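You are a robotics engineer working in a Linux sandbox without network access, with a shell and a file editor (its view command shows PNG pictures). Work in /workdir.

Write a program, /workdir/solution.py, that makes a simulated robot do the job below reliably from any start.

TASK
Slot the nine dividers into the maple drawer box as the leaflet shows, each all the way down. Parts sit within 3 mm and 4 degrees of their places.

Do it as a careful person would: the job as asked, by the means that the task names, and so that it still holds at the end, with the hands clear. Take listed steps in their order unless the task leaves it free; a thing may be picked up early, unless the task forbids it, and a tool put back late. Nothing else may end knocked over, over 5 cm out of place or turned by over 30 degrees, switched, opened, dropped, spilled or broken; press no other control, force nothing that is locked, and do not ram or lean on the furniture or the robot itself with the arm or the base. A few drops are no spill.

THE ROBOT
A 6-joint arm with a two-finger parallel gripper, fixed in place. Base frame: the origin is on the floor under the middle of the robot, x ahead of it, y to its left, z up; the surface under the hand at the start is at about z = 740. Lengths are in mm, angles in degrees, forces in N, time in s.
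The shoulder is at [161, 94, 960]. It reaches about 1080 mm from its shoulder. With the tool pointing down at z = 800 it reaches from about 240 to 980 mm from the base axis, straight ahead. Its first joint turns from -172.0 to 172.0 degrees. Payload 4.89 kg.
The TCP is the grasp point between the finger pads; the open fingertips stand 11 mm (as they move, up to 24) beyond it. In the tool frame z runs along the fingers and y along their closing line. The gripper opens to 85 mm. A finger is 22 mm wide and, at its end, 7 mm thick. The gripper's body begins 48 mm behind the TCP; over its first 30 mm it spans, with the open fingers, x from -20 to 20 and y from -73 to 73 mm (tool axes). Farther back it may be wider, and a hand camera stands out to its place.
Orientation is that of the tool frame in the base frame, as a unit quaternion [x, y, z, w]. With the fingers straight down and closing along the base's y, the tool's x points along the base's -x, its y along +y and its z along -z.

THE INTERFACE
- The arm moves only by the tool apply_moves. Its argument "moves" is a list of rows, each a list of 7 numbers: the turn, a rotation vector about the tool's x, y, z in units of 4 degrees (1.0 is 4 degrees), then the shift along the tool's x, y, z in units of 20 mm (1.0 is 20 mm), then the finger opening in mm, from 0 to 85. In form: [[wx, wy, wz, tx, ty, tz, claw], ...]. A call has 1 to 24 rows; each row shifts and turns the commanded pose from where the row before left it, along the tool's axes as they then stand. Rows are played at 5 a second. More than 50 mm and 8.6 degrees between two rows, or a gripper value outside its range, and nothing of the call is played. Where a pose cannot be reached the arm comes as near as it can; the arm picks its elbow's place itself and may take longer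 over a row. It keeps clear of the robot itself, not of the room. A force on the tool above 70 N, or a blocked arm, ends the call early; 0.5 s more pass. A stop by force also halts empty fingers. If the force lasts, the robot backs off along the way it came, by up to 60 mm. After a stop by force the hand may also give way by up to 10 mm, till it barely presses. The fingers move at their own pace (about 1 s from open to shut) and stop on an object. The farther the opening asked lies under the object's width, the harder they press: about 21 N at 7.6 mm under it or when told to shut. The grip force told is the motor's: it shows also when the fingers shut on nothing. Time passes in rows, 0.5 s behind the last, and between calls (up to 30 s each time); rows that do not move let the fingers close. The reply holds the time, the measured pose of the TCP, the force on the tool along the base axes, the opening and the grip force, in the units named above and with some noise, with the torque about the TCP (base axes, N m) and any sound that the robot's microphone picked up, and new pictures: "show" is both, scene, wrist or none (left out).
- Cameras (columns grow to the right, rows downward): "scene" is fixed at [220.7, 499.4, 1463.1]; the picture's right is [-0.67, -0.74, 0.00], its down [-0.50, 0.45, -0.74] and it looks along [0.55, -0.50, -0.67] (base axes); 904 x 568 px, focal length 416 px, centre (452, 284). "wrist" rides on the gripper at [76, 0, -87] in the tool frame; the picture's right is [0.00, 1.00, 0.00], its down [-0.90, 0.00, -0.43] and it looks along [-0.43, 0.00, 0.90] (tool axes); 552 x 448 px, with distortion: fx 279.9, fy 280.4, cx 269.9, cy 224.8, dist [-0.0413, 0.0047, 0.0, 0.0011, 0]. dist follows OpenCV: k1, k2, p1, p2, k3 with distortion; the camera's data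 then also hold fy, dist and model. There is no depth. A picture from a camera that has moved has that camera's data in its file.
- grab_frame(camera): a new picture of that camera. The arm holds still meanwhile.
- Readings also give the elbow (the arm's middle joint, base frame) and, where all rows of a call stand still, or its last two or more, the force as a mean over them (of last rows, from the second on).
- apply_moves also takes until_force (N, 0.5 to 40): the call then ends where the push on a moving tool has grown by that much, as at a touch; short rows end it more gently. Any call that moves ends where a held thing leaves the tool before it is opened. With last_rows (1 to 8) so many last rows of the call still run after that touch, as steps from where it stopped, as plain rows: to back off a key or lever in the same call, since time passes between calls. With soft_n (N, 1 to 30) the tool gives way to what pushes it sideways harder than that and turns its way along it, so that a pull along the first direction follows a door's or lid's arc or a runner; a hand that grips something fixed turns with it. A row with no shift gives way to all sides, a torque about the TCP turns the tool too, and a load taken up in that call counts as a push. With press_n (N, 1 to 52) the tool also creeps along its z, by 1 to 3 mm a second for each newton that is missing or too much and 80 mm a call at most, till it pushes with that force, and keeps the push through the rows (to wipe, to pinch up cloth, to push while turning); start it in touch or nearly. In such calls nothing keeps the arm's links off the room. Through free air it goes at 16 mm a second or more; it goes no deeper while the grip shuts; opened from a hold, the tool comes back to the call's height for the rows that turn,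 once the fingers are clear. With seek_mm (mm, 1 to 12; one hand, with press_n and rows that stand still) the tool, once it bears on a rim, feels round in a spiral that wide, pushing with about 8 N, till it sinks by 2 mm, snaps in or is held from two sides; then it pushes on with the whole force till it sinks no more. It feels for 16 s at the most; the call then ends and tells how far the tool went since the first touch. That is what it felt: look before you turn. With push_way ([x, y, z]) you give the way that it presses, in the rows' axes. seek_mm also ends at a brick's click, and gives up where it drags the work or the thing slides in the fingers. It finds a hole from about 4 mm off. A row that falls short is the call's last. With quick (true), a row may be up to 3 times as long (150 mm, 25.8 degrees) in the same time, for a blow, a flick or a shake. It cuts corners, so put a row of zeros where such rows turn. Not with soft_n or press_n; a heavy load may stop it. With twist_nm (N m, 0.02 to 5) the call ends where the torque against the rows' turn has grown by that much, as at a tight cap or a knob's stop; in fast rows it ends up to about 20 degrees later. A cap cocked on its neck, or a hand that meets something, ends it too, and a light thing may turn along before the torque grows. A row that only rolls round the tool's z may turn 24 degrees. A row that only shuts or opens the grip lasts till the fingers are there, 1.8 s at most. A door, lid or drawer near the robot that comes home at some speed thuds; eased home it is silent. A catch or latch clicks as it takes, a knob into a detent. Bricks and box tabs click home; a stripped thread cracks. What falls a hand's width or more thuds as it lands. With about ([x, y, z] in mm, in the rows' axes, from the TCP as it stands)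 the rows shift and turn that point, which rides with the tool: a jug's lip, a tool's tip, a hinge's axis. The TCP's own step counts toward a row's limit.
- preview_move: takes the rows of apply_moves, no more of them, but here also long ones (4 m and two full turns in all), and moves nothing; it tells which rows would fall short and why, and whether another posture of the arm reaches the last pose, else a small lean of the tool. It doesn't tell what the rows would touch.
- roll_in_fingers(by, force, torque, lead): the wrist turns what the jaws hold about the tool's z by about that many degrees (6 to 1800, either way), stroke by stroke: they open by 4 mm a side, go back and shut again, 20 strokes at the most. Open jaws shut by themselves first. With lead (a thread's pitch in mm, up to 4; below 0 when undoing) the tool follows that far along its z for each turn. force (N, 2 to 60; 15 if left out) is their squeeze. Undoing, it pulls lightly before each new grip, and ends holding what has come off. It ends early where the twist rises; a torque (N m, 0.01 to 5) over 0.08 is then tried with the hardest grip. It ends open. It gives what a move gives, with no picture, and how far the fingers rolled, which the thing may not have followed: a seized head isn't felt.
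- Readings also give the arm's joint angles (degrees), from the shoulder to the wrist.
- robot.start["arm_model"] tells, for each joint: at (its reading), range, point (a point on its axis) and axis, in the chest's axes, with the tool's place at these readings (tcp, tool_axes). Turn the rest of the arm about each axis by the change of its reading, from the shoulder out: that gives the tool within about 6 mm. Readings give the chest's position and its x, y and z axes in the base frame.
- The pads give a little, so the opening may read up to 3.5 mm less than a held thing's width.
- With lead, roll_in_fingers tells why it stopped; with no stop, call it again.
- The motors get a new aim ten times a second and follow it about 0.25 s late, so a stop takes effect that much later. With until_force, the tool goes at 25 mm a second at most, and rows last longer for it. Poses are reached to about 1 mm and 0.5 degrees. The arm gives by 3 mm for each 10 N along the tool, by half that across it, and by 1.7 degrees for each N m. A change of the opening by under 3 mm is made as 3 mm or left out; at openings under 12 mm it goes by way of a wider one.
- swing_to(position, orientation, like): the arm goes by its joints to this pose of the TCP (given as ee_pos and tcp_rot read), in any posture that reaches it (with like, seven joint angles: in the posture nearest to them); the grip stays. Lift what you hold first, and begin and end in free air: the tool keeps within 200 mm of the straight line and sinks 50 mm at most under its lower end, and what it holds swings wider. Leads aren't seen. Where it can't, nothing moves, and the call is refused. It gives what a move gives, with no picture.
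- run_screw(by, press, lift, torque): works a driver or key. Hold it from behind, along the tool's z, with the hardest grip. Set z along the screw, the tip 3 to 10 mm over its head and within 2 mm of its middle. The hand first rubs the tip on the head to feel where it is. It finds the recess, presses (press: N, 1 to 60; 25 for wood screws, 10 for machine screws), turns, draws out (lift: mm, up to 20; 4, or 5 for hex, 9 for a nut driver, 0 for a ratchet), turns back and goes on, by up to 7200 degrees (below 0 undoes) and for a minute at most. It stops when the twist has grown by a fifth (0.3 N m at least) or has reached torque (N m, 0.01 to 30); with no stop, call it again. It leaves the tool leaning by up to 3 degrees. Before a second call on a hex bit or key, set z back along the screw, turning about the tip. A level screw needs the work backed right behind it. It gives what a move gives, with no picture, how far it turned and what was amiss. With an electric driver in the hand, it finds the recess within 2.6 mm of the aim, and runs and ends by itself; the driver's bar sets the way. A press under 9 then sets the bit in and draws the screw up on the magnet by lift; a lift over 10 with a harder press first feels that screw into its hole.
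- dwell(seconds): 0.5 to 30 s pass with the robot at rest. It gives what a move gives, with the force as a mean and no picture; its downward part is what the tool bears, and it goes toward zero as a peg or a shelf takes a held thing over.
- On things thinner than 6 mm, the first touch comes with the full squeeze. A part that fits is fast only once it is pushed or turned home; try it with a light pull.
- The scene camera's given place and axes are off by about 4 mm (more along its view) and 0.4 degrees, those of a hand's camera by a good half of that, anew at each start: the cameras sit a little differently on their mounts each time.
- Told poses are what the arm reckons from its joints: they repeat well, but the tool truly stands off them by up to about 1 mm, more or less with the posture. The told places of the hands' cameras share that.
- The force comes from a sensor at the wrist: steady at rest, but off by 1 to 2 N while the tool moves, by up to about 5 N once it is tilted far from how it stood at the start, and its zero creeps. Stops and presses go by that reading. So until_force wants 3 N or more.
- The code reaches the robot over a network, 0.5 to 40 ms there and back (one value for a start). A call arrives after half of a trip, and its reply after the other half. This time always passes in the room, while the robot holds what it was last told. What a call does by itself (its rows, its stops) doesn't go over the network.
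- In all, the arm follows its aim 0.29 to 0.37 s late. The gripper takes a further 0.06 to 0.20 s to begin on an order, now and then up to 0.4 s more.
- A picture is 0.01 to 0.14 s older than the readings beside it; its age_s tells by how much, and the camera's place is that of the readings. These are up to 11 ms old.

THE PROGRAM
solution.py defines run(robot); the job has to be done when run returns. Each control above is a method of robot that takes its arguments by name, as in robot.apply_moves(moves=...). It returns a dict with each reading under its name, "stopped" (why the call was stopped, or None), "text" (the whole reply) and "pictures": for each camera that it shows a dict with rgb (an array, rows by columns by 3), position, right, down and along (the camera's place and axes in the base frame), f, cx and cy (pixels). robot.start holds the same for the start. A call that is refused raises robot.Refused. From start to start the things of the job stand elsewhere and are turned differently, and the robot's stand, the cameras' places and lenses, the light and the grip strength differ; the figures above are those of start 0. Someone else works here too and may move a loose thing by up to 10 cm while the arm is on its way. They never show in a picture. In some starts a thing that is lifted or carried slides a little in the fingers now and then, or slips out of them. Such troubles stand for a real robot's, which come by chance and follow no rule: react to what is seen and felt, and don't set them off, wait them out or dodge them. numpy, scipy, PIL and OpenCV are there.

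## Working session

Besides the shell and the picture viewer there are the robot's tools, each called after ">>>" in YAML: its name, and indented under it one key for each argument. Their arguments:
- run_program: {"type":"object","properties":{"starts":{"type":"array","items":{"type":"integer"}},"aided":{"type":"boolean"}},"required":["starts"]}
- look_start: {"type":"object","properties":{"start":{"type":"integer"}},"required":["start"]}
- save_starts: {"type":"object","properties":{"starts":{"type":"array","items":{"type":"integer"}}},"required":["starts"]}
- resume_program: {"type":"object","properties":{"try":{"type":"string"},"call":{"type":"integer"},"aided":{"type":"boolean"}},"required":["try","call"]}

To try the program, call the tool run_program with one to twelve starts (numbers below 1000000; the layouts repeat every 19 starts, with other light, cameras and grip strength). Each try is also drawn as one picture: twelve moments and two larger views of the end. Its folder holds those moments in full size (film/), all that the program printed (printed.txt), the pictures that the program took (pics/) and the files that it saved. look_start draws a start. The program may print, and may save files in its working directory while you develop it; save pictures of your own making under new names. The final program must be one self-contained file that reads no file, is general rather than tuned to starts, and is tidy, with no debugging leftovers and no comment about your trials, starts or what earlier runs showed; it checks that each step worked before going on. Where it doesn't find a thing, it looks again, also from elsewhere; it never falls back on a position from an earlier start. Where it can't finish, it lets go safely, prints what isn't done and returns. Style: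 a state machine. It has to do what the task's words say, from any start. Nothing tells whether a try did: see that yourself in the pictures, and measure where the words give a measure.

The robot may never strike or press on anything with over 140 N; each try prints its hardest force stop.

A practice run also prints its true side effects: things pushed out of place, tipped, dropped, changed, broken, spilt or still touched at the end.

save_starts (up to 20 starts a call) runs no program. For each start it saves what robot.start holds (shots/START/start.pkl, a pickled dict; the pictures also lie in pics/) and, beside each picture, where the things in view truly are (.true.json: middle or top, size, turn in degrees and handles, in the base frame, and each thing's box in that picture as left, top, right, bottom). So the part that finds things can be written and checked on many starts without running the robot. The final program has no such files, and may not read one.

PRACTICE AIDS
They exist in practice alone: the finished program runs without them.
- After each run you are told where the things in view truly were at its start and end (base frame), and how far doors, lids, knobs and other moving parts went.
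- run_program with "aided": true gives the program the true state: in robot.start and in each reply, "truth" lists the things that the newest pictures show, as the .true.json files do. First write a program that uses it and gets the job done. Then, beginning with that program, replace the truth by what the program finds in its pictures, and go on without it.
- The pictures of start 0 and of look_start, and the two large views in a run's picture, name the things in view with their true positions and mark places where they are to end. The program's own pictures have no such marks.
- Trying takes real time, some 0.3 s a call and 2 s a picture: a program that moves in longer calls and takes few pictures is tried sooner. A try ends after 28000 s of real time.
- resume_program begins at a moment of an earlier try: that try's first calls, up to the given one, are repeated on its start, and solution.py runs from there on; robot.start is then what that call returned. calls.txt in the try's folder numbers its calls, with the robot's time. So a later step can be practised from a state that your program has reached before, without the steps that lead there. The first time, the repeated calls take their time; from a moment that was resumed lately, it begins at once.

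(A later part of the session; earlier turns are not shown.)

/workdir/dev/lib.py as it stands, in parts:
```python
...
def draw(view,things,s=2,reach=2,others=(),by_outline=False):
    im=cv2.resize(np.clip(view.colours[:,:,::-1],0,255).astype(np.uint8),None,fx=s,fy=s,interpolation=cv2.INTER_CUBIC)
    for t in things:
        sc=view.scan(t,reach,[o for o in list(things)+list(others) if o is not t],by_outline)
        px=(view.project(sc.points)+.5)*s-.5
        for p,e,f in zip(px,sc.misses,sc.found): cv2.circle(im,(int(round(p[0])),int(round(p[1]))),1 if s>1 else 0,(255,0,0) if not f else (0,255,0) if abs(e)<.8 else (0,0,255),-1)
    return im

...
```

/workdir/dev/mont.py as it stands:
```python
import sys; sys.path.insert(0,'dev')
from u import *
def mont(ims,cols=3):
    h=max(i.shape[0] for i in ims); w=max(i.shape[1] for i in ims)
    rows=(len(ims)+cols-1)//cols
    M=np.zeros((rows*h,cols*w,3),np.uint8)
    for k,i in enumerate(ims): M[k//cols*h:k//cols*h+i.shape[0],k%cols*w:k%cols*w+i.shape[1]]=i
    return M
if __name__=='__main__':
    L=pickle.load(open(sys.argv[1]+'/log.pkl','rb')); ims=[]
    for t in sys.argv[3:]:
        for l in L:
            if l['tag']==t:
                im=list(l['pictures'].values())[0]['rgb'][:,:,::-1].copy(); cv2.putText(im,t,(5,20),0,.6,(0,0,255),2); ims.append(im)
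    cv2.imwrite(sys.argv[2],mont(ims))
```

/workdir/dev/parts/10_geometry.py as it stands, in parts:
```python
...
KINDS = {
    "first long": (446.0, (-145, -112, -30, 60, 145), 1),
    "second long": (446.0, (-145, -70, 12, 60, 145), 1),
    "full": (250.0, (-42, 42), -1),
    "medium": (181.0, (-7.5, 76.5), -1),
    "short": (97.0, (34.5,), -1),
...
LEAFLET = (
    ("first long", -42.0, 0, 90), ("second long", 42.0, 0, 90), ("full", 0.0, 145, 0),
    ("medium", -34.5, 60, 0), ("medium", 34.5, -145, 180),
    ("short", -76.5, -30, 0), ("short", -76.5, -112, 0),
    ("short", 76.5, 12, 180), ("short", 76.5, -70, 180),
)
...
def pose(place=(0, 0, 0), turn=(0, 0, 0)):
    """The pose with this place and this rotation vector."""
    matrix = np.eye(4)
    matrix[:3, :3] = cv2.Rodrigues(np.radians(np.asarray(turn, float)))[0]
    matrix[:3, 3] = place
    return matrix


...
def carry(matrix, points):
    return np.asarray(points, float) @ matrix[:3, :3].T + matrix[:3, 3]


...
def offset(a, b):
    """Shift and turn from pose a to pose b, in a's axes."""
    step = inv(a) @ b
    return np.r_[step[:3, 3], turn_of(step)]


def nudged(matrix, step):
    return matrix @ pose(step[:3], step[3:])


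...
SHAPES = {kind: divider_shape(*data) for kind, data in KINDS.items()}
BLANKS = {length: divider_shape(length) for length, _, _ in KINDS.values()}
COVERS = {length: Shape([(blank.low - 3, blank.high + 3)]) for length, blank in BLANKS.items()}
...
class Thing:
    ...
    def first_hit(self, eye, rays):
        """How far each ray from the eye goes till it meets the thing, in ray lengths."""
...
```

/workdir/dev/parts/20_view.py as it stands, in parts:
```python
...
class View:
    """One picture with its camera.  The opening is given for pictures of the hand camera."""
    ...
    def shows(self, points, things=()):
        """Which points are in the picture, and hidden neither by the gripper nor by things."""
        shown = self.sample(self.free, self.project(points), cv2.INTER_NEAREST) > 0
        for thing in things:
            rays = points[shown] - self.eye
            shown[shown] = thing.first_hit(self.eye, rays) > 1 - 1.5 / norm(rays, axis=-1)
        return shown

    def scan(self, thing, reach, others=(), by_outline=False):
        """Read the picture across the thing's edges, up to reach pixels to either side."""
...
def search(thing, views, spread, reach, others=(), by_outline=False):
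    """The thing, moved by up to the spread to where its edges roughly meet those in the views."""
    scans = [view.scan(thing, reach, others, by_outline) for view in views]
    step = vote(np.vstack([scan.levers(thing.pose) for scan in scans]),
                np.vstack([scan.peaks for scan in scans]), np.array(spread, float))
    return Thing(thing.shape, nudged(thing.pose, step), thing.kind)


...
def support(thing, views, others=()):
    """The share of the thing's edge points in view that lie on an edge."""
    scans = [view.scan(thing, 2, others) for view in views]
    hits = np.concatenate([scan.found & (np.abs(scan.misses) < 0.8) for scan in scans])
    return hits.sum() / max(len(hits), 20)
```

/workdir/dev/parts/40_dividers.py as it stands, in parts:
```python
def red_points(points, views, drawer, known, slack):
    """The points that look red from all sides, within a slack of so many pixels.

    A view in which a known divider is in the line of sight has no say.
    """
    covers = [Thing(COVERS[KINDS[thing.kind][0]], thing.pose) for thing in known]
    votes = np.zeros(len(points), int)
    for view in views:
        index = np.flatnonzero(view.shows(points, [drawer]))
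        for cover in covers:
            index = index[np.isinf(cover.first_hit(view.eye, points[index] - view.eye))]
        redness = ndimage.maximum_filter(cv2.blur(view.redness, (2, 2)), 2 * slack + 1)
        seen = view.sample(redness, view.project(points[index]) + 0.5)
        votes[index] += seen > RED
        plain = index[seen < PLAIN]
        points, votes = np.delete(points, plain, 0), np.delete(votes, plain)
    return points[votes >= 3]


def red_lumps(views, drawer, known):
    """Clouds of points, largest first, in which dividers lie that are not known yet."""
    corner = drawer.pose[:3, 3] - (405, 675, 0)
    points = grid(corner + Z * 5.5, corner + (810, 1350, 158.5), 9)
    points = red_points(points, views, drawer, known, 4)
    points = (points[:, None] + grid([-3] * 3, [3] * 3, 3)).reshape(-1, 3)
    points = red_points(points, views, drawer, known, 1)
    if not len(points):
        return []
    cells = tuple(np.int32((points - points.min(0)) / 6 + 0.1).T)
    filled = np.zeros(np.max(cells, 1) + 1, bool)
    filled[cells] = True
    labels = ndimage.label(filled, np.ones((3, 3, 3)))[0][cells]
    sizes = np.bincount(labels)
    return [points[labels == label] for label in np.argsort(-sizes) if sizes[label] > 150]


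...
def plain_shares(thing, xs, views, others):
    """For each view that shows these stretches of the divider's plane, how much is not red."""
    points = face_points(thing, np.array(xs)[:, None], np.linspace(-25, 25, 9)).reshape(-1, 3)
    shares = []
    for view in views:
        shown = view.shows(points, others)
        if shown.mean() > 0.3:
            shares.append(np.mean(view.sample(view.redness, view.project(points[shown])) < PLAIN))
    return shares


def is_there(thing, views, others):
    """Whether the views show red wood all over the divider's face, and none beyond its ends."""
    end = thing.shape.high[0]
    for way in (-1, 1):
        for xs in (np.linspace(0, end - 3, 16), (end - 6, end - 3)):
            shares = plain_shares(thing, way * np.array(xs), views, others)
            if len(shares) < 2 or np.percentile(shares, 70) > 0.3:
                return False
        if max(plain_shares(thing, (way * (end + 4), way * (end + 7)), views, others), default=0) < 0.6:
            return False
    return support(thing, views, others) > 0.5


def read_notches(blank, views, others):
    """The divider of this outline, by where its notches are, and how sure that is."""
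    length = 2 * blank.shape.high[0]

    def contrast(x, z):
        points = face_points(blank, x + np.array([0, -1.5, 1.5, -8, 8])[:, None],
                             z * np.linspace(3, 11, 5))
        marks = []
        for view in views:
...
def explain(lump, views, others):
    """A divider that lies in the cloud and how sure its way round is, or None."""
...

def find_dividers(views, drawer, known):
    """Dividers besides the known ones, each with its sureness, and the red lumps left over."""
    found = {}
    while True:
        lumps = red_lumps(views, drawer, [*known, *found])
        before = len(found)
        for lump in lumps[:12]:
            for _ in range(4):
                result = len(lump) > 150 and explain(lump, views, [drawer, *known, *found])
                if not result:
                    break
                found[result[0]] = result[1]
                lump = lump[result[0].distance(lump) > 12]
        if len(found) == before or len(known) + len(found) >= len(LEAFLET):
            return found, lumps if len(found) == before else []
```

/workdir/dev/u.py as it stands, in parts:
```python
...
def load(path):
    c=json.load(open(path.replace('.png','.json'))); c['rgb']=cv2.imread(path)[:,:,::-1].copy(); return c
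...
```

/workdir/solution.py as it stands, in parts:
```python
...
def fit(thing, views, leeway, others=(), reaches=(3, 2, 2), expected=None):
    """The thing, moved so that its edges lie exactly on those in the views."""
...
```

```bash
cd /workdir && cat dev/x_survey.py dev/build.py dev/lib.py dev/t7.py; cat dev/aided_hack.py
```

```text
SWEEP = (
    ((-60, -230, 370), (-30, -300), -X), ((-40, -400, 370), (20, -400), -X),
    ((-90, -560, 330), (-40, -330), -X), ((-230, -380, 370), (-150, -350), -X),
    ((-220, -130, 370), (-190, -100), -X), ((-350, 0, 330), (-130, 0), -X),
    ((-220, 130, 370), (-190, 100), -X), ((-230, 380, 370), (-150, 350), -X),
    ((-90, 560, 330), (-40, 330), -X), ((-40, 370, 370), (20, 370), -X),
    ((-60, 200, 370), (-30, 280), -X), ((-20, 150, 330), (-20, 60), Y),
    ((-20, -150, 330), (-20, -60), -Y),
)
def run(robot):
    arm=Arm(robot); s=robot.start
    g=guess_drawer([View(s['pictures']['scene']),View(s['pictures']['wrist'],arm.width)])[0][:3,3]
    arm.go(arm.viewpoint(g+(-80,0,370),g+(-30,0,0),-X),0,look=True)
    vs=[arm.view()]; d=find_drawer(vs); c=d.pose[:3,3]
    for eye,t,side in SWEEP:
        T=arm.viewpoint(c+eye,c+(*t,0),side); ok=arm.go(T,look=True); vs.append(arm.view())
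        e=offset(T,arm.pose); trace(ok,e,arm.joints,arm.kinematics.solve(T))
        if not ok or np.abs(e).max()>2: print(eye,arm.reply['stopped'],e)
    d,m=calibrate(d,vs); print(np.round(offset(np.eye(4),d.pose),2),m.round(2),round(support(d,vs),2),arm.reply['time_s'])
import glob,sys,re
src=''.join(open(f).read() for f in sorted(glob.glob('/workdir/dev/parts/*.py')))
if len(sys.argv)>1 and sys.argv[1]=='final':
    src=''.join(l for l in src.splitlines(True) if not l.rstrip().endswith('#dev')).rstrip()+'\n'
else:
    for f in sys.argv[1:]: src+=open(f).read()
    src+='\n_TRACE=[]\ndef trace(*a): _TRACE.append(" ".join(str(np.round(x,2)) if isinstance(x,(np.ndarray,float)) else str(x) for x in a))\nnp.set_printoptions(suppress=True,linewidth=200)\n'+open('/workdir/dev/logger.py').read()
open('/workdir/solution.py','w').write(src); compile(src,'solution.py','exec'); print(len(src.splitlines()),'lines')
import glob,sys,pickle,json,time
sys.path.insert(0,'/workdir/dev')
for _f in sorted(glob.glob('/workdir/dev/parts/*.py')): exec(compile(open(_f).read(),_f,'exec'))
np.set_printoptions(precision=2,suppress=True,linewidth=170)
from mont import mont
def bgr(p): return np.ascontiguousarray(p['rgb'][:,:,::-1])
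def truth_box(tr):
    m=[t for t in tr if t['name'].startswith('maple')]
    if not m:
        t=[t for t in tr if t['name'].startswith('full')][0]; return pose([t['centre'][0]+35,t['centre'][1]-290,740])
    t=m[0]
    return pose([t['centre'][0],t['centre'][1]+28,740])
def draw(view,things,s=2,reach=2,others=(),by_outline=False):
    im=cv2.resize(np.clip(view.colours[:,:,::-1],0,255).astype(np.uint8),None,fx=s,fy=s,interpolation=cv2.INTER_CUBIC)
    for t in things:
        sc=view.scan(t,reach,[o for o in list(things)+list(others) if o is not t],by_outline)
        px=(view.project(sc.points)+.5)*s-.5
        for p,e,f in zip(px,sc.misses,sc.found): cv2.circle(im,(int(round(p[0])),int(round(p[1]))),1 if s>1 else 0,(255,0,0) if not f else (0,255,0) if abs(e)<.8 else (0,0,255),-1)
    return im

VERB=[False]
def trace(*a):
    if VERB[0]: print(*[np.round(x,2) if isinstance(x,(np.ndarray,float)) else x for x in a])
def views_of(L):
    return [View(r['pictures']['wrist'],r['grip_width']) for n,k,r in L[1:] if 'wrist' in r.get('pictures',{})]
def true_pose(t):
    return pose(t['centre'],[0,0,t['yaw']])
from lib import *
VERB[0]=len(sys.argv)>2
for d in sorted(glob.glob(sys.argv[1])):
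    L=pickle.load(open(d+'/log.pkl','rb')); vs=views_of(L)
    dr,m=calibrate(find_drawer(vs[:1]),vs)
    tr=[t for t in L[0][2]['truth'] if 'divider' in t['name']]
    t=time.time(); 
    if VERB[0]: lumps=red_lumps(vs,dr,[]); print(time.time()-t,[(len(l),l.mean(0).round(),np.ptp(l,axis=0)) for l in lumps])
    f,lumps=find_dividers(vs,dr,[]); print(d,len(f),[(len(l),l.mean(0).round()) for l in lumps],round(time.time()-t,1))
    E=[]
    for th,s in f.items():
        t=min(tr,key=lambda t:norm(t['centre']-th.pose[:3,3])); P=true_pose(t)
        if 'long' in th.kind: P=P@pose(turn=Z*180)
        e=offset(P,th.pose)
        if th.kind=='full' and abs(e[5])>90: e=offset(P@pose(turn=Z*180),th.pose)
        E.append(np.r_[abs(e),-s])
        if VERB[0] or abs(e).max()>2.5 or s<1: print('   ',th.kind,e,round(s,2))
    print('   max',np.max(E,0))
import numpy as np, pickle
from scipy.spatial.transform import Rotation as Ro
np.set_printoptions(precision=2,suppress=True,linewidth=160)
D=Ro.from_quat([0,1,0,0])
def T(yaw,pitch=0): return Ro.from_euler('z',yaw,degrees=True)*D*Ro.from_euler('y',pitch,degrees=True)
A=np.array
def run(robot):
    st={'r':robot.start,'p':A(robot.start['ee_pos']),'yaw':0.,'pitch':0.}
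    st['R']=Ro.from_quat(robot.start['tcp_rot'])
    log=[]; out=[]
    def P(*a): out.append(' '.join(map(str,a)))
    def goto(p,yaw,g,pitch=0,step=45,tail=2,**kw):
        p=A(p,float); p0=st['p']; y0=st['yaw']; t0=st['pitch']
        n=int(max(1,np.ceil(np.linalg.norm(p-p0)/step),np.ceil(np.hypot(yaw-y0,pitch-t0)/8)))
        rows=[];Rc=st['R']
        for i in range(1,n+1):
            Rn=T(y0+(yaw-y0)*i/n,t0+(pitch-t0)*i/n)
            rows.append([*((Rc.inv()*Rn).as_rotvec(degrees=True)/4),*(Rc.inv().apply((p-p0)/n)/20),g]); Rc=Rn
        if not kw: rows+=[[0,0,0,0,0,0,g]]*tail
        st.update(p=p,yaw=yaw,pitch=pitch,R=Rc)
        for i in range(0,len(rows),24):
            r=st['r']=robot.apply_moves(moves=[[float(v) for v in r] for r in rows[i:i+24]],**kw)
            if r['stopped']:
                d=(p-p0)/max(1e-6,np.linalg.norm(p-p0)); st['p']=p0+d*((A(r['ee_pos'])-p0)@d); break
        e=(Ro.from_quat(r['tcp_rot'])*Rc.inv()).as_rotvec(degrees=True)
        extra=[l for l in r['text'].split('\n') if l.split(':')[0] not in('time_s','ee_pos','tcp_rot','ft_force','moment','grip_width','grip_force','joint angles','elbow','chest position','chest axes','mean force','joints allow a turn about the tool\'s z of')]
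        P(r['time_s'],p,yaw,'err',A(r['ee_pos'])-p,e,'F',r['ft_force'],r['moment'],r['grip_width'],r['grip_force'],[x[:100] for x in extra])
        if any('heard' in x or 'left' in x or 'reach' in x for x in extra): print('##',out[-1])
        return r
    def snap(tag,cam='wrist'):
        r=robot.grab_frame(camera=cam); log.append({**st['r'],'pictures':r['pictures'],'truth':r['truth'],'tag':tag}); return r['truth']
    def near(tr,name,p):
        c=[t for t in tr if t['name'].startswith(name)]
        return min(c,key=lambda t:np.linalg.norm(A(t['centre'])-p)) if c else None
    def job():
        goto([720,110,1100],0,0)
        tr=snap('over')
        B=np.round((A(near(tr,'maple',0)['centre'])+[0,28,0])/5)*5; B[2]=0
        goto(B+[0,0,1000],0,0); snap('cal')
        goto(B+[0,0,950],80,0); snap('cal')
        goto(B+[0,0,950],-80,0); snap('cal')
        plan=[('long',[-173,0],-90,[-41.5,0],-90,0),('long',[-209,0],90,[41.5,0],-90,0),('full',[-35,290],0,[0,145],0,0),
              ('medium',[-35,340],0,[-34.5,60],0,15),('medium',[-35,390],180,[34.5,-145],0,-15),
              ('short',[-105,-355],0,[-76.5,-30],0,0),('short',[-105,-410],0,[-76.5,-110],0,0),
              ('short',[45,-355],-180,[76.5,12],0,0),('short',[45,-410],-180,[76.5,-70],0,0)]
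        for k,(name,src,y0,dst,y1,off) in enumerate(plan):
            P('=====',k,name)
            s=B+[*src,773]
            goto([s[0],s[1],930],y0,24); tr=snap(f'look{k}')
            t=near(tr,name,s)
            if np.linalg.norm(A(t['centre'])-s)>1.5: print('## ELSEWHERE',s,t)
            s=A(t['centre'])
            ax=lambda y:A([np.cos(np.radians(y)),np.sin(np.radians(y)),0])
            g=s+ax(y0)*off
            goto([g[0],g[1],850],y0,22); tr=snap(f'pre{k}')
            t=near(tr,name,s)
            if np.linalg.norm(A(t['centre'])-s)>1.5:
                print('## MOVED',t); s=A(t['centre']); g=s+ax(y0)*off; goto([g[0],g[1],850],y0,22)
            goto([g[0],g[1],s[2]+18],y0,22)
            r=goto(st['p'],y0,0,tail=5)
            along=(A(r['ee_pos'])-s)@ax(y0)
            def hand(tag):
                tr=snap(f'{tag}{k}'); t=near(tr,name,st['p']); r=st['r']
                e=Ro.from_quat(r['tcp_rot']).inv().apply(A(t['centre'])-r['ee_pos'])-[off,0,18]
                if np.abs(e).max()>1.8 or t['tilt']: print('## HAND',k,tag,e,t,r['grip_width'],r['time_s'])
                return np.abs(e).max()<1.8 and not t['tilt']
            r=goto([g[0],g[1],885],y0,0)
            if r['stopped'] or r['grip_width']<3: robot.dwell(seconds=1); hand('lost'); snap('lost','scene'); return
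            ok=hand('lift')
            d=B+[*dst,0]+ax(y1)*along
            r=goto([d[0],d[1],885],y1,0)
            if r['stopped'] or r['grip_width']<3: robot.dwell(seconds=1); hand('lost'); snap('lost','scene'); return
            r=goto([d[0],d[1],866],y1,0)
            c=d-(A(r['ee_pos'])-st['p']); r=goto([c[0],c[1],863],y1,0,tail=4)
            ok=hand('hover'); snap(f'hovers{k}','scene')
            if not ok: return
            F0=A(r['ft_force'])
            for z in [855,852,849]:
                r=goto([c[0],c[1],z],y1,0,tail=4); F=A(r['ft_force'])-F0; F[2]=0
                if np.linalg.norm(F)>1.8:
                    c=c+F/np.linalg.norm(F)*0.8; print('## shift',k,F); r=goto([c[0],c[1],z],y1,0,tail=4)
            r=goto([c[0],c[1],793],y1,0,step=6,until_force=10)
            tr=snap(f'in{k}'); t=near(tr,name,st['p']-[0,0,18])
            if t['centre'][2]>781 or t['tilt']: print('## STUCK',k,t); return
            goto(st['p'],y1,20,tail=4)
            goto([d[0],d[1],930],y1,20)
            tr=snap(f'done{k}')
        goto(B+[0,0,1050],0,0); snap('end'); print('## ALL')
    job()
    pickle.dump(log,open('log.pkl','wb'))
    open('full.txt','w').write('\n'.join(out))
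```

View /workdir/start0/pics/000_scene.png

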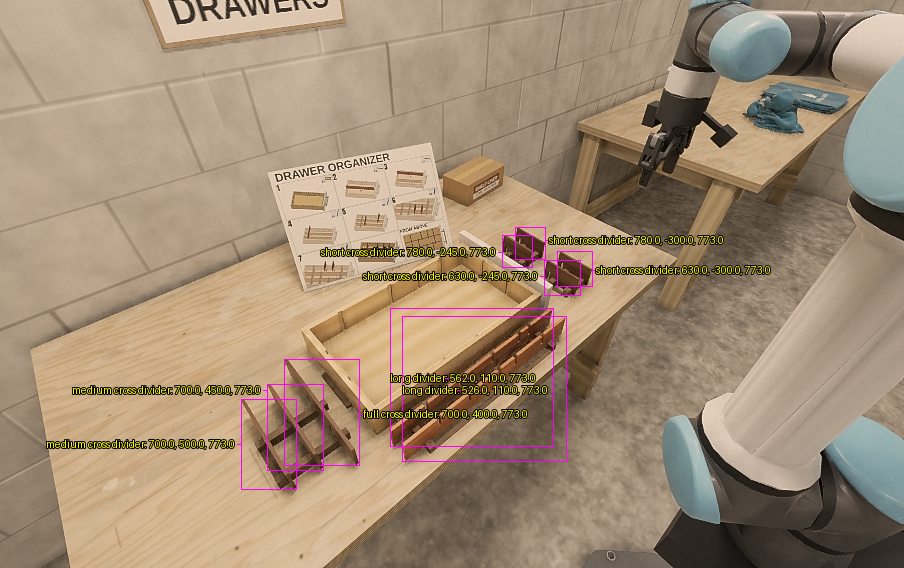

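```bash
cd /workdir && cat dev/logger.py dev/mont.py dev/t6.py dev/t8.py; python3 - <<'E'
import pickle
L=pickle.load(open('runs/010_start0/log.pkl','rb'))
for t in L[0][2]['truth']: print(t)
print(L[1][2].keys()); print(L[1][2]['text'])
E
```

```text
# ---- development only
import pickle as _pickle, traceback as _tb
_run = run
class _Logged:
    def __init__(self, robot):
        self._r = robot; self.start = robot.start; self.Refused = robot.Refused; self.log = [('start', {}, robot.start)]
    def __getattr__(self, name):
        def call(**kw):
            r = getattr(self._r, name)(**kw); self.log.append((name, kw, r)); return r
        return call
def run(robot):
    r = _Logged(robot)
    try: _run(r)
    except Exception: print('CRASH', _tb.format_exc())
    _pickle.dump(r.log, open('log.pkl', 'wb'))
    open('trace.txt', 'w').write('\n'.join(_TRACE))
import sys; sys.path.insert(0,'dev')
from u import *
def mont(ims,cols=3):
    h=max(i.shape[0] for i in ims); w=max(i.shape[1] for i in ims)
    rows=(len(ims)+cols-1)//cols
    M=np.zeros((rows*h,cols*w,3),np.uint8)
    for k,i in enumerate(ims): M[k//cols*h:k//cols*h+i.shape[0],k%cols*w:k%cols*w+i.shape[1]]=i
    return M
if __name__=='__main__':
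    L=pickle.load(open(sys.argv[1]+'/log.pkl','rb')); ims=[]
    for t in sys.argv[3:]:
        for l in L:
            if l['tag']==t:
                im=list(l['pictures'].values())[0]['rgb'][:,:,::-1].copy(); cv2.putText(im,t,(5,20),0,.6,(0,0,255),2); ims.append(im)
    cv2.imwrite(sys.argv[2],mont(ims))
from lib import *
import os
kinds=['first long','second long','full','medium','medium','short','short','short','short']
if not os.path.exists('dev/hov.pkl'):
  D=[]
  for d in sorted(glob.glob('runs/00[89]_*')):
    L=pickle.load(open(d+'/log.pkl','rb')); B=truth_box(L[0]['truth'])
    vs=[View(l['pictures']['wrist'],l['grip_width']) for l in L if l['tag'] in('over','cal')]
    vs=[vs[1],vs[0]]+vs[2:]
    b,m=calibrate(find_drawer(vs[:1]),vs)
    dz=b.pose[2,3]-740; m[:3]+=vs[0].told[:3,:3].T@[0,0,-dz]; b=Thing(DRAWER,B)
    for l in L:
        if l['tag'][:5]!='hover' or l['tag'][5]=='s': continue
        k=int(l['tag'][5]); kind=kinds[k]
        if k==2: continue
        t=min([t for t in l['truth'] if t['size'][0]==KINDS[kind][0]],key=lambda t:norm(np.array(t['centre'])-l['ee_pos']))
        v=View(l['pictures']['wrist'],6); v.pose=nudged(v.told,m)
        T=Thing(SHAPES[kind],pose(t['centre'],[0,0,LEAFLET[k][3]]))
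        seated=[Thing(SHAPES[s[0]],B@pose([s[1],s[2],40],[0,0,s[3]])) for s in LEAFLET[:k]]
        register(v,b,seated+[T]); D.append((d[5:],k,l['pictures']['wrist'],v.pose,T.pose,t))
  pickle.dump(D,open('dev/hov.pkl','wb'))
D=pickle.load(open('dev/hov.pkl','rb')); R={}
for d,k,p,vp,Tp,t in D:
    v=View(p,6); v.pose=vp; T=Thing(SHAPES[kinds[k]],Tp)
    g=search(T,[v],(5,2,5,0,4,.5),22)
    f=fit(g,[v],(5,2,5,.3,5,1),expected=T.pose)
    e=offset(T.pose,f.pose); s=np.sign(carry(inv(Tp),v.eye)[0]); e[[0,4]]*=s
    bot=e[0]-np.radians(e[4])*28
    tilt=np.degrees((t['foot_top_z'][1]-t['foot_top_z'][0]-56)/t['size'][0])
    R.setdefault(k,[]).append(np.r_[e,bot,support(f,[v])])
    if abs(bot)>1 or abs(e[4])>1.2: print(d,k,e,bot.round(2),tilt.round(1),support(f,[v]).round(2))
for k,r in R.items(): r=np.array(r); m=np.median(r,0); print(k,m,1.48*np.median(abs(r-m),0))
from lib import *
L=pickle.load(open(sys.argv[1]+'/log.pkl','rb')); vs=views_of(L); ims=[]
for i in map(int,sys.argv[2:]):
    v=vs[i]; im=np.uint8(v.colours[:330,:,::-1]).copy(); ims.append(im)
    r=np.uint8(np.clip(v.redness[:330]*600+60,0,255))[...,None].repeat(3,2); r[(v.redness[:330]>RED),0]=0; ims.append(r)
cv2.imwrite('v/t.png',mont(ims,4))
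{'name': 'long divider', 'centre': [562.0, 110.0, 773.0], 'size': [446.0, 6.0, 56.0], 'yaw': -90.0, 'tilt': 0, 'foot_top_z': [745.0, 801.0]}
{'name': 'long divider', 'centre': [526.0, 110.0, 773.0], 'size': [446.0, 6.0, 56.0], 'yaw': 90.0, 'tilt': 0, 'foot_top_z': [745.0, 801.0]}
{'name': 'full cross divider', 'centre': [700.0, 400.0, 773.0], 'size': [250.0, 6.0, 56.0], 'yaw': 0.0, 'tilt': 0, 'foot_top_z': [745.0, 801.0]}
{'name': 'medium cross divider', 'centre': [700.0, 450.0, 773.0], 'size': [181.0, 6.0, 56.0], 'yaw': 0.0, 'tilt': 0, 'foot_top_z': [745.0, 801.0]}
{'name': 'medium cross divider', 'centre': [700.0, 500.0, 773.0], 'size': [181.0, 6.0, 56.0], 'yaw': 0.0, 'tilt': 0, 'foot_top_z': [745.0, 801.0]}
{'name': 'short cross divider', 'centre': [630.0, -245.0, 773.0], 'size': [97.0, 6.0, 56.0], 'yaw': 0.0, 'tilt': 0, 'foot_top_z': [745.0, 801.0]}
{'name': 'short cross divider', 'centre': [630.0, -300.0, 773.0], 'size': [97.0, 6.0, 56.0], 'yaw': 0.0, 'tilt': 0, 'foot_top_z': [745.0, 801.0]}
{'name': 'short cross divider', 'centre': [780.0, -245.0, 773.0], 'size': [97.0, 6.0, 56.0], 'yaw': 0.0, 'tilt': 0, 'foot_top_z': [745.0, 801.0]}
{'name': 'short cross divider', 'centre': [780.0, -300.0, 773.0], 'size': [97.0, 6.0, 56.0], 'yaw': 0.0, 'tilt': 0, 'foot_top_z': [745.0, 801.0]}
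dict_keys(['stopped', 'text', 'time_s', 'ee_pos', 'tcp_rot', 'ft_force', 'mean force', 'moment', 'grip_width', 'grip_force', 'joint angles', 'elbow', "joints allow a turn about the tool's z of", 'chest position', 'chest axes', 'truth', 'pictures'])
time_s: 6.2
ee_pos: [720.7, 119.6, 1025.5]
tcp_rot: [-0.002, 1.0, 0.0, 0.014]
ft_force: [0.4, -0.8, -0.3]
mean force: [0.72, -0.41, -0.1]
moment: [0.11, 0.04, -0.01]
grip_width: 0.0
grip_force: 13.6
joint angles: [-1.3, 23.3, 0.0, 79.3, 104.2, 89.9, -1.5]
elbow: [227.9, 2.9, 1349.9]
joints allow a turn about the tool's z of: [170.0, -170.0]
chest position: [0.0, -0.1, 959.9]
chest axes: [[1.0, 0.0, 0.0], [0.0, 1.0, 0.0], [0.0, 0.0, 1.0]]
```

```bash
cd /workdir && python3 - <<'E'
import re
p='dev/parts/40_dividers.py'; s=open(p).read()
old=s[s.index('def is_there'):s.index('def read_notches')]
new='''def is_there(thing, views, others):
    """Whether the views show red wood all over the divider's face, and none beyond its ends."""
    end = thing.shape.high[0]
    beyond = [(end + 4, end + 7), (end + 13, end + 16)] if 2 * end < max(BLANKS) else []
    for way in (-1, 1):
        for xs in (np.linspace(0, end - 3, 16), (end - 6, end - 3)):
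            shares = plain_shares(thing, way * np.array(xs), views, others)
            if len(shares) < 2 or np.percentile(shares, 70) > 0.3:
                return False
        for xs in beyond:
            if max(plain_shares(thing, way * np.array(xs), views, others), default=0) < 0.6:
                return False
    return support(thing, views, others) > 0.6


'''
s=s.replace(old,new); open(p,'w').write(s)
import pickle,json,glob
for k in (9,):
    for f in glob.glob(f'shots/{k}/pics/*scene.true.json'):
        d=json.load(open(f)); d=d if isinstance(d,list) else d.get('things',d)
        print([(t['name'][:4],t['centre']) for t in d])
L=pickle.load(open('runs/010_start9/log.pkl','rb'))
for n,k,r in L[:8]: print(r['time_s'],[t['centre'] for t in r.get('truth',[]) if 'long' in t['name']])
E
timeout 550 python3 dev/t7.py 'runs/010_*'
```

```text
[('long', [612.0, 160.0, 773.0]), ('long', [552.0, 142.0, 768.0]), ('full', [750.0, 450.0, 773.0]), ('medi', [750.0, 500.0, 773.0]), ('medi', [750.0, 550.0, 773.0]), ('shor', [680.0, -195.0, 773.0]), ('shor', [680.0, -250.0, 773.0]), ('shor', [830.0, -195.0, 773.0]), ('shor', [830.0, -250.0, 773.0])]
0.0 [[612.0, 160.0, 773.0], [552.0, 142.0, 768.0]]
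5.7 [[612.0, 160.0, 773.0], [552.0, 142.0, 768.0]]
10.5 [[612.0, 160.0, 773.0], [552.0, 142.0, 768.0]]
12.6 [[612.0, 160.0, 773.0], [552.0, 142.0, 768.0]]
14.9 [[612.0, 160.0, 773.0], [552.0, 142.0, 768.0]]
17.3 [[612.0, 160.0, 773.0], [552.0, 142.0, 768.0]]
20.0 [[612.0, 160.0, 773.0], [552.0, 142.0, 768.0]]
22.3 [[612.0, 160.0, 773.0], [552.0, 142.0, 768.0]]
runs/010_start0 9 [] 14.1
   max [ 1.05  0.92  0.43  1.43  0.18  0.11 -1.21]
runs/010_start1 9 [] 11.6
   max [ 0.23  0.53  1.09  0.96  0.11  0.12 -1.71]
runs/010_start13 9 [] 12.3
   max [ 0.74  1.17  1.09  1.87  0.26  0.22 -1.68]
runs/010_start16 9 [] 12.9
   max [ 0.62  0.65  0.59  1.75  0.12  0.07 -1.66]
runs/010_start17 9 [] 19.0
   max [ 1.9   1.98  0.54  1.05  0.12  0.21 -1.08]
runs/010_start18 9 [] 17.3
   max [ 0.47  0.71  1.07  0.68  0.29  0.15 -1.39]
runs/010_start2 10 [] 12.8
    full [  52.15   -6.45   40.91 -177.82    0.2     0.02] 0.1
   max [ 52.15   6.45  40.91 177.82   0.3    0.14  -0.1 ]
runs/010_start3 10 [] 11.0
    full [  40.81   -5.37   41.42   -0.25 -179.89   -3.74] 0.21
   max [ 40.81   5.37  41.42   1.36 179.89   3.74  -0.21]
runs/010_start4 9 [] 17.0
    short [-0.17 -0.22 -0.81 -0.16  0.23 -0.04] 0.69
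   max [ 0.32  0.4   0.83  0.89  0.23  0.14 -0.69]
runs/010_start5 9 [] 16.3
    short [-0.89 -0.71  0.15 -0.8   0.18  0.03] 0.81
   max [ 0.89  1.08  0.47  1.95  0.18  0.14 -0.81]
runs/010_start8 9 [] 14.2
   max [ 0.34  0.39  0.5   0.68  0.15  0.11 -1.07]
runs/010_start9 9 [] 7.9
   max [ 1.22  2.09  0.61  1.36  0.18  0.46 -1.36]
```

```bash
cd /workdir && timeout 550 python3 dev/t7.py 'runs/010_start2' v | grep -v marks | cut -c1-260 | tail -42
```

```text
1.0893383026123047 [(33309, array([592., 155., 777.]), array([ 72., 462., 126.])), (22091, array([739., 494., 774.]), array([252., 138.,  87.])), (9056, array([ 824., -223.,  776.]), array([105.,  90.,  87.])), (6946, array([ 676., -223.,  775.]), array([ 96.,
try 446.0 [126. 462.] 3 [575.21 158.99 773.01] [ 1.   -0.    0.01] 0.79 True
try 446.0 [105. 462.] 3 [611.05 159.   772.9 ] [ 1. -0.  0.] 0.84 True
try 250.0 [ 36. 279.] 6 [605.56 107.93 813.89] [ 1.   -0.    0.04] 0.7 True
try 250.0 [ 42. 315.] 6 [561.41 212.   753.1 ] [1.   0.   0.05] 0.64 False
try 446.0 [ 42. 315.] 6 [561.3  107.67 753.22] [ 1.   -0.    0.04] 0.55 False
try 97.0 [24. 63.] 6 [574.86  -8.61 803.6 ] [ 1.   -0.01  0.04] 0.56 False
try 97.0 [14. 63.] 6 [567.39 279.66 765.62] [ 0.95  0.   -0.3 ] 0.62 False
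try 250.0 [ 69. 252.] 3 [749.03 448.76 773.34] [-0.   -1.   -0.01] 0.86 True
try 181.0 [ 75. 183.] 3 [749.03 498.76 773.12] [0.   1.   0.01] 0.9 True
try 181.0 [ 63. 186.] 1 [749.16 548.61 772.68] [0. 1. 0.] 0.86 True
try 97.0 [24. 85.] 3 [672.48 475.25 765.25] [0.95 0.   0.3 ] 0.41 False
try 97.0 [ 63. 105.] 1 [ 828.76 -251.32  773.04] [-0.   -1.    0.02] 0.82 True
try 97.0 [ 72. 102.] 3 [ 828.78 -196.15  773.1 ] [-0.   -1.    0.01] 0.86 True
try 97.0 [19. 95.] 3 [ 814.88 -218.85  776.34] [ 0.07  0.99 -0.14] 0.41 False
try 181.0 [19. 95.] 6 [ 871.82 -214.07  742.74] [0.22 0.97 0.1 ] 0.43 False
try 97.0 [36. 58.] 6 [ 839.04 -244.51  771.68] [ 0.9  -0.16  0.41] 0.44 False
try 97.0 [21. 88.] 3 [ 810.1  -220.34  789.43] [0.23 0.97 0.09] 0.41 False
try 97.0 [63. 96.] 1 [ 679.   -251.    773.46] [-0.   -1.    0.01] 0.84 True
try 97.0 [63. 96.] 1 [ 678.98 -195.8   773.44] [ 0. -1.  0.] 0.8 True
try 97.0 [52. 89.] 1 [1031.98  181.65  795.53] [ 0.79 -0.42  0.45] 0.5 False
try 97.0 [53. 86.] 1 [1039.56  199.48  797.22] [ 0.76 -0.57  0.3 ] 0.47 False
try 97.0 [54. 85.] 1 [1039.9   197.07  771.44] [ 0.8  -0.42  0.43] 0.57 False
try 97.0 [65. 71.] 2 [644.96 311.45 790.08] [0.99 0.02 0.14] 0.48 False
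try 97.0 [ 37. 102.] 3 [650.34  34.95 783.34] [ 1.    0.03 -0.06] 0.63 False
try 181.0 [ 37. 102.] 6 [644.54  76.43 776.87] [0.98 0.   0.2 ] 0.79 False
runs/010_start2 10 [] 15.1
    second long [ 1.15 -0.79  0.07  0.35 -0.11 -0.04] 3.76
    first long [-1.12  0.97 -0.01 -0.08  0.07 -0.03] 3.71
    full [  52.15   -6.45   40.91 -177.82    0.2     0.02] 0.1
    full [ 0.93  1.33  0.34 -0.34 -0.01 -0.09] 3.82
    medium [-0.9  -1.42  0.1   0.25 -0.09 -0.1 ] 3.54
    medium [-0.84 -1.43 -0.38  0.08  0.1  -0.08] 3.24
    short [-1.2  -1.24  0.02 -0.76 -0.03 -0.  ] 1.6
    short [-1.19 -1.17  0.04 -0.42  0.14 -0.  ] 1.8
    short [-0.98 -0.85  0.41 -0.39  0.3  -0.14] 1.66
    short [-1.03 -0.8   0.36 -0.02  0.05  0.03] 1.62
   max [ 52.15   6.45  40.91 177.82   0.3    0.14  -0.1 ]
```

```bash
cd /workdir && python3 - <<'E'
p='dev/parts/40_dividers.py'; s=open(p).read()
old=s[s.index('def red_points'):s.index('        redness = ndimage.maximum_filter')]
new='''def has_a_say(view, points, things):
    """Which points the view shows with none of the known dividers in the line of sight."""
    say = view.shows(points, [thing for thing in things if not thing.kind])
    for thing in things:
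        if thing.kind:
            cover = Thing(COVERS[KINDS[thing.kind][0]], thing.pose)
            say[say] = np.isinf(cover.first_hit(view.eye, points[say] - view.eye))
    return say


def red_points(points, views, things, slack):
    """The points that look red from all sides, within a slack of so many pixels."""
    votes = np.zeros(len(points), int)
    for view in views:
        index = np.flatnonzero(has_a_say(view, points, things))
'''
s=s.replace(old,new)
s=s.replace('red_points(points, views, drawer, known, 4)','red_points(points, views, [drawer, *known], 4)').replace('red_points(points, views, drawer, known, 1)','red_points(points, views, [drawer, *known], 1)')
s=s.replace('''        shown = view.shows(points, others)
        if shown.mean() > 0.3:''','''        shown = has_a_say(view, points, others)
        if shown.mean() > 0.2:''')
old=s[s.index('def find_dividers'):]
new='''def find_dividers(views, drawer, known):
    """Dividers besides the known ones, each with its sureness, and the red lumps left over."""
    found, barren = {}, []
    while len(known) + len(found) < len(LEAFLET):
        before = len(found)
        lumps = red_lumps(views, drawer, [*known, *found])[:8]
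        for lump in lumps:
            if len(lump) in barren or len(known) + len(found) == len(LEAFLET):
                continue
            result = explain(lump, views, [drawer, *known, *found])
            if result:
                found[result[0]] = result[1]
            else:
                barren.append(len(lump))
        if len(found) == before:
            return found, lumps
    return found, []


'''
s=s.replace(old,new); open(p,'w').write(s)
E
timeout 550 python3 dev/t7.py 'runs/010_*'
```

```text
runs/010_start0 9 [] 7.8
   max [ 1.05  0.92  0.43  1.47  0.17  0.11 -1.21]
runs/010_start1 9 [] 9.9
   max [ 0.23  0.54  1.09  0.97  0.11  0.12 -1.71]
runs/010_start13 9 [] 8.4
   max [ 0.76  1.17  1.14  2.04  0.26  0.23 -1.68]
runs/010_start16 9 [] 7.4
   max [ 0.62  0.66  0.59  1.73  0.13  0.07 -1.66]
runs/010_start17 9 [] 12.8
   max [ 1.9   1.98  0.54  1.04  0.12  0.21 -1.11]
runs/010_start18 9 [] 10.4
   max [ 0.47  0.72  1.06  0.69  0.3   0.15 -1.39]
runs/010_start2 9 [] 9.3
   max [ 1.22  1.43  0.41  0.76  0.3   0.14 -1.6 ]
runs/010_start3 9 [] 7.8
   max [ 0.37  1.1   0.43  1.36  0.13  0.13 -1.45]
runs/010_start4 9 [] 14.7
    short [-0.17 -0.22 -0.81 -0.16  0.23 -0.04] 0.69
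   max [ 0.32  0.36  0.82  0.89  0.23  0.13 -0.69]
runs/010_start5 9 [] 9.2
    short [-0.89 -0.74  0.15 -0.88  0.16  0.03] 0.81
   max [ 0.89  1.08  0.44  1.95  0.16  0.14 -0.81]
runs/010_start8 9 [] 12.7
   max [ 0.34  0.4   0.5   0.69  0.15  0.11 -1.07]
runs/010_start9 9 [] 7.1
   max [ 1.22  2.09  0.56  1.36  0.18  0.46 -1.36]
```

```bash
cd /workdir && cat > dev/t10.py <<'E'
from lib import *
kinds=['first long','second long','full','medium','medium','short','short','short','short']
D=pickle.load(open('dev/hov.pkl','rb')); ims=[]
print(len(D))
for d,k,p,vp,Tp,t in D:
    if d==sys.argv[1]:
        v=View(p,6); v.pose=vp; T=Thing(SHAPES[kinds[k]],Tp)
        if k in (0,3,5): ims.append(draw(v,[T],2)[:640,200:900])
cv2.imwrite('v/t.png',mont(ims,3))
E
python3 dev/t10.py 008_start2
```

```text
84
```

View /workdir/v/t.png

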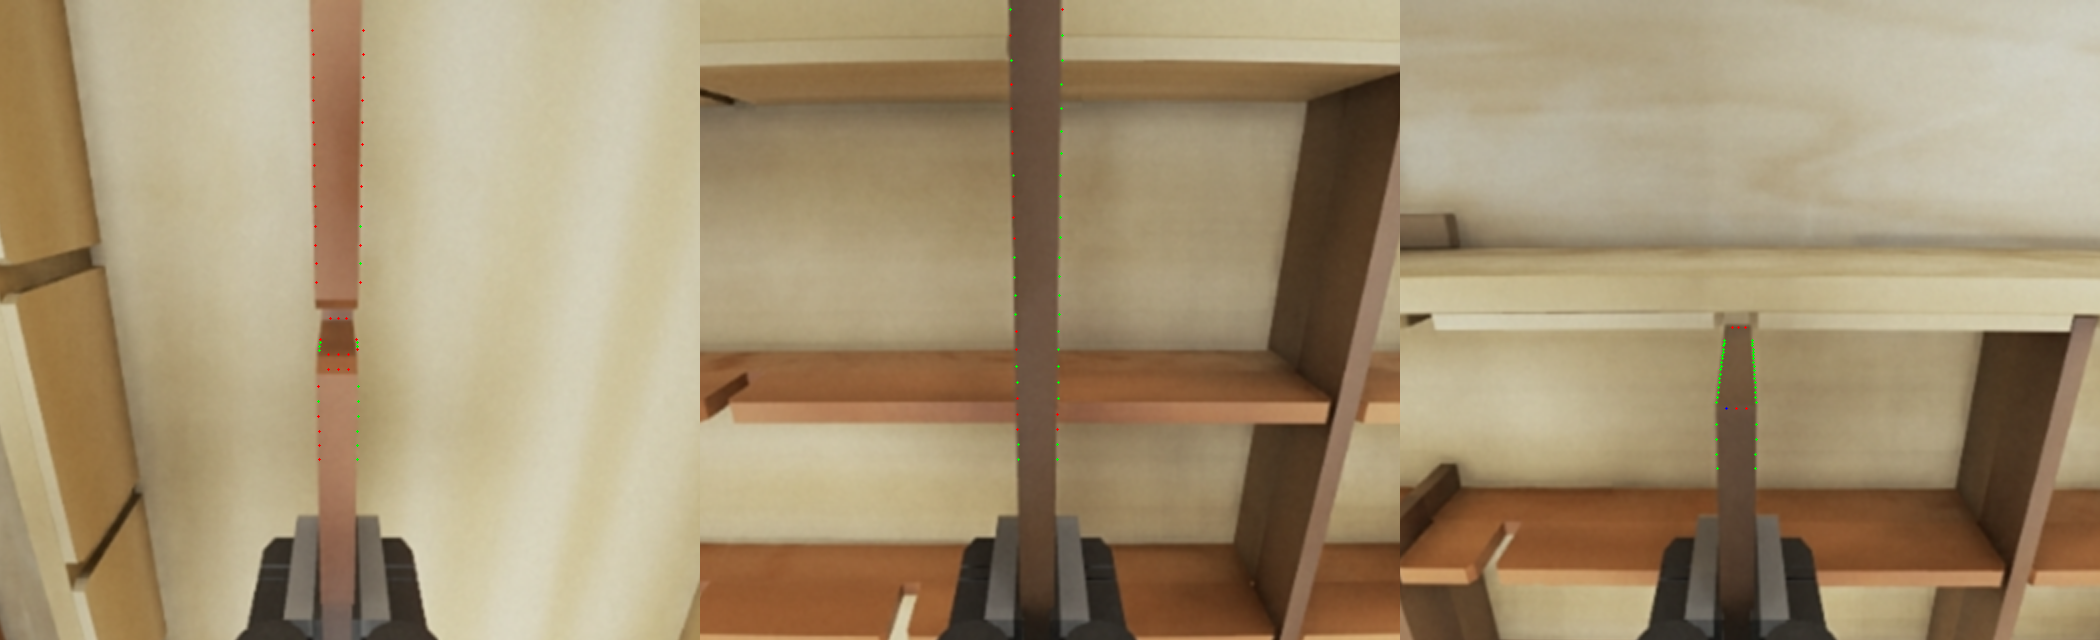

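```bash
cd /workdir && cat > dev/t10.py <<'E'
from lib import *
kinds=['first long','second long','full','medium','medium','short','short','short','short']
D=pickle.load(open('dev/hov.pkl','rb'))
def bal(th,v):
    sc=v.scan(th,2)
    hit=sc.found*np.exp(-(sc.misses/0.7)**2)
    way=np.abs(sc.slopes@th.pose[:3,:3]); end=way[:,0]>way[:,1]
    return hit[~end].sum()/max((~end).sum(),20)+0.5*hit[end].sum()/max(end.sum(),6)
def meas(E,v,mode):
    L=(5,2,5,.3,5,1)
    c=[E,search(E,[v],(5,2,5,0,4,.5),22)]
    if mode>0:
        c+=[Thing(E.shape,nudged(c[1].pose,np.r_[dx,0,0,0,0,0])) for dx in (-6,-4,-2,2,4,6)]
    f=[fit(t,[v],L,reaches=(5,3,2,2),expected=E.pose) for t in c]
    s=[bal(t,v)-0.004*norm(offset(E.pose,t.pose)) for t in f]
    return f[np.argmax(s)],max(s)
rng=np.random.default_rng(1)
for mode in (0,1):
  for amp in (0.3,1,1.6):
    R={};t0=time.time()
    for d,k,p,vp,Tp,t in D:
        if k==3 or t['tilt']: continue
        v=View(p,6); v.pose=vp
        E=Thing(SHAPES[kinds[k]],nudged(Tp,rng.uniform(-1,1,6)*amp*(4,.3,4,0,4,0)))
        f,s=meas(E,v,mode); e=offset(Tp,f.pose); sg=np.sign(carry(inv(Tp),v.eye)[0]); e[[0,4]]*=sg
        R.setdefault(kinds[k][-4:],[]).append(np.r_[e[0]-np.radians(e[4])*28,e[1],e[2],e[4],e[5],s])
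    print(mode,amp,round(time.time()-t0,1))
    for k,r in R.items():
        r=np.array(r); m=np.median(r,0); bad=(abs(r[:,0])>1.2)|(abs(r[:,3])>1.2); print('  ',k,len(r),m,1.48*np.median(abs(r-m),0),'bad',bad.sum(),r[bad,5][:6],'min good',r[~bad,5].min().round(2))
E
python3 dev/t10.py
```

```text
0 0.3 2.1
   long 27 [ 0.12 -0.04  0.45 -0.03  0.02  1.24] [0.42 0.52 0.65 0.48 0.17 0.04] bad 0 [] min good 1.18
   dium 10 [ 0.15 -0.11  0.52 -0.08  0.02  1.16] [0.9  0.28 0.73 0.31 0.25 0.05] bad 2 [1.12 1.14] min good 1.09
   hort 35 [ 0.3   0.14 -0.04 -0.07 -0.01  1.3 ] [0.21 0.51 0.73 0.17 0.15 0.11] bad 0 [] min good 1.17
0 1 2.1
   long 27 [-0.03 -0.04  0.48  0.02  0.03  1.23] [0.39 0.53 0.64 0.41 0.17 0.04] bad 0 [] min good 1.15
   dium 10 [ 0.07 -0.15  0.49  0.02  0.03  1.14] [1.06 0.29 1.7  0.85 0.19 0.05] bad 3 [1.14 1.18 1.11] min good 1.1
   hort 35 [ 0.33  0.16 -0.01 -0.06 -0.01  1.29] [0.17 0.47 0.69 0.2  0.16 0.11] bad 2 [1.15 0.9 ] min good 1.16
0 1.6 2.2
   long 27 [-0.07 -0.06  0.6   0.04  0.02  1.21] [0.52 0.55 0.7  0.59 0.18 0.05] bad 3 [0.96 1.06 0.85] min good 1.14
   dium 10 [ 0.11 -0.14 -0.09 -0.77 -0.    1.1 ] [1.07 0.28 2.03 1.1  0.18 0.06] bad 6 [1.06 0.88 1.1  1.16 1.1  0.85] min good 1.09
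   hort 35 [ 0.28  0.16  0.15 -0.16 -0.02  1.22] [0.32 0.47 1.42 0.34 0.13 0.14] bad 8 [1.04 1.12 1.35 0.86 0.76 1.09] min good 1.12
1 0.3 5.2
   long 27 [ 0.09 -0.04  0.29 -0.09  0.03  1.25] [0.46 0.52 0.67 0.29 0.18 0.04] bad 2 [1.23 1.28] min good 1.19
   dium 10 [ 0.68 -0.14  0.27 -0.14  0.03  1.18] [0.73 0.26 0.8  0.55 0.2  0.08] bad 3 [1.11 1.27 1.11] min good 1.09
   hort 35 [ 0.31  0.14  0.01 -0.07 -0.02  1.29] [0.19 0.5  0.81 0.21 0.14 0.11] bad 0 [] min good 1.19
1 1 5.5
   long 27 [ 0.22 -0.03  0.65 -0.05  0.03  1.24] [0.44 0.52 0.79 0.54 0.16 0.05] bad 2 [1.23 1.28] min good 1.18
   dium 10 [ 0.51 -0.14  0.53  0.16  0.03  1.16] [0.57 0.24 1.7  0.96 0.22 0.04] bad 4 [1.15 1.19 1.28 1.16] min good 1.08
   hort 35 [ 0.31  0.14 -0.11 -0.01 -0.    1.29] [0.23 0.47 0.91 0.16 0.14 0.12] bad 1 [1.22] min good 1.18
1 1.6 5.0
   long 27 [ 0.34 -0.03  0.28  0.01  0.02  1.22] [0.58 0.51 1.3  0.67 0.18 0.03] bad 4 [1.24 1.22 1.2  1.23] min good 1.17
   dium 10 [ 0.4  -0.13  0.62 -0.2   0.01  1.15] [1.41 0.24 1.49 1.03 0.21 0.07] bad 4 [1.11 1.18 0.87 1.09] min good 1.06
   hort 35 [ 0.3   0.17  0.36 -0.04  0.01  1.26] [0.25 0.44 1.61 0.29 0.13 0.1 ] bad 5 [1.08 1.08 0.98 1.26 0.95] min good 1.18
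```

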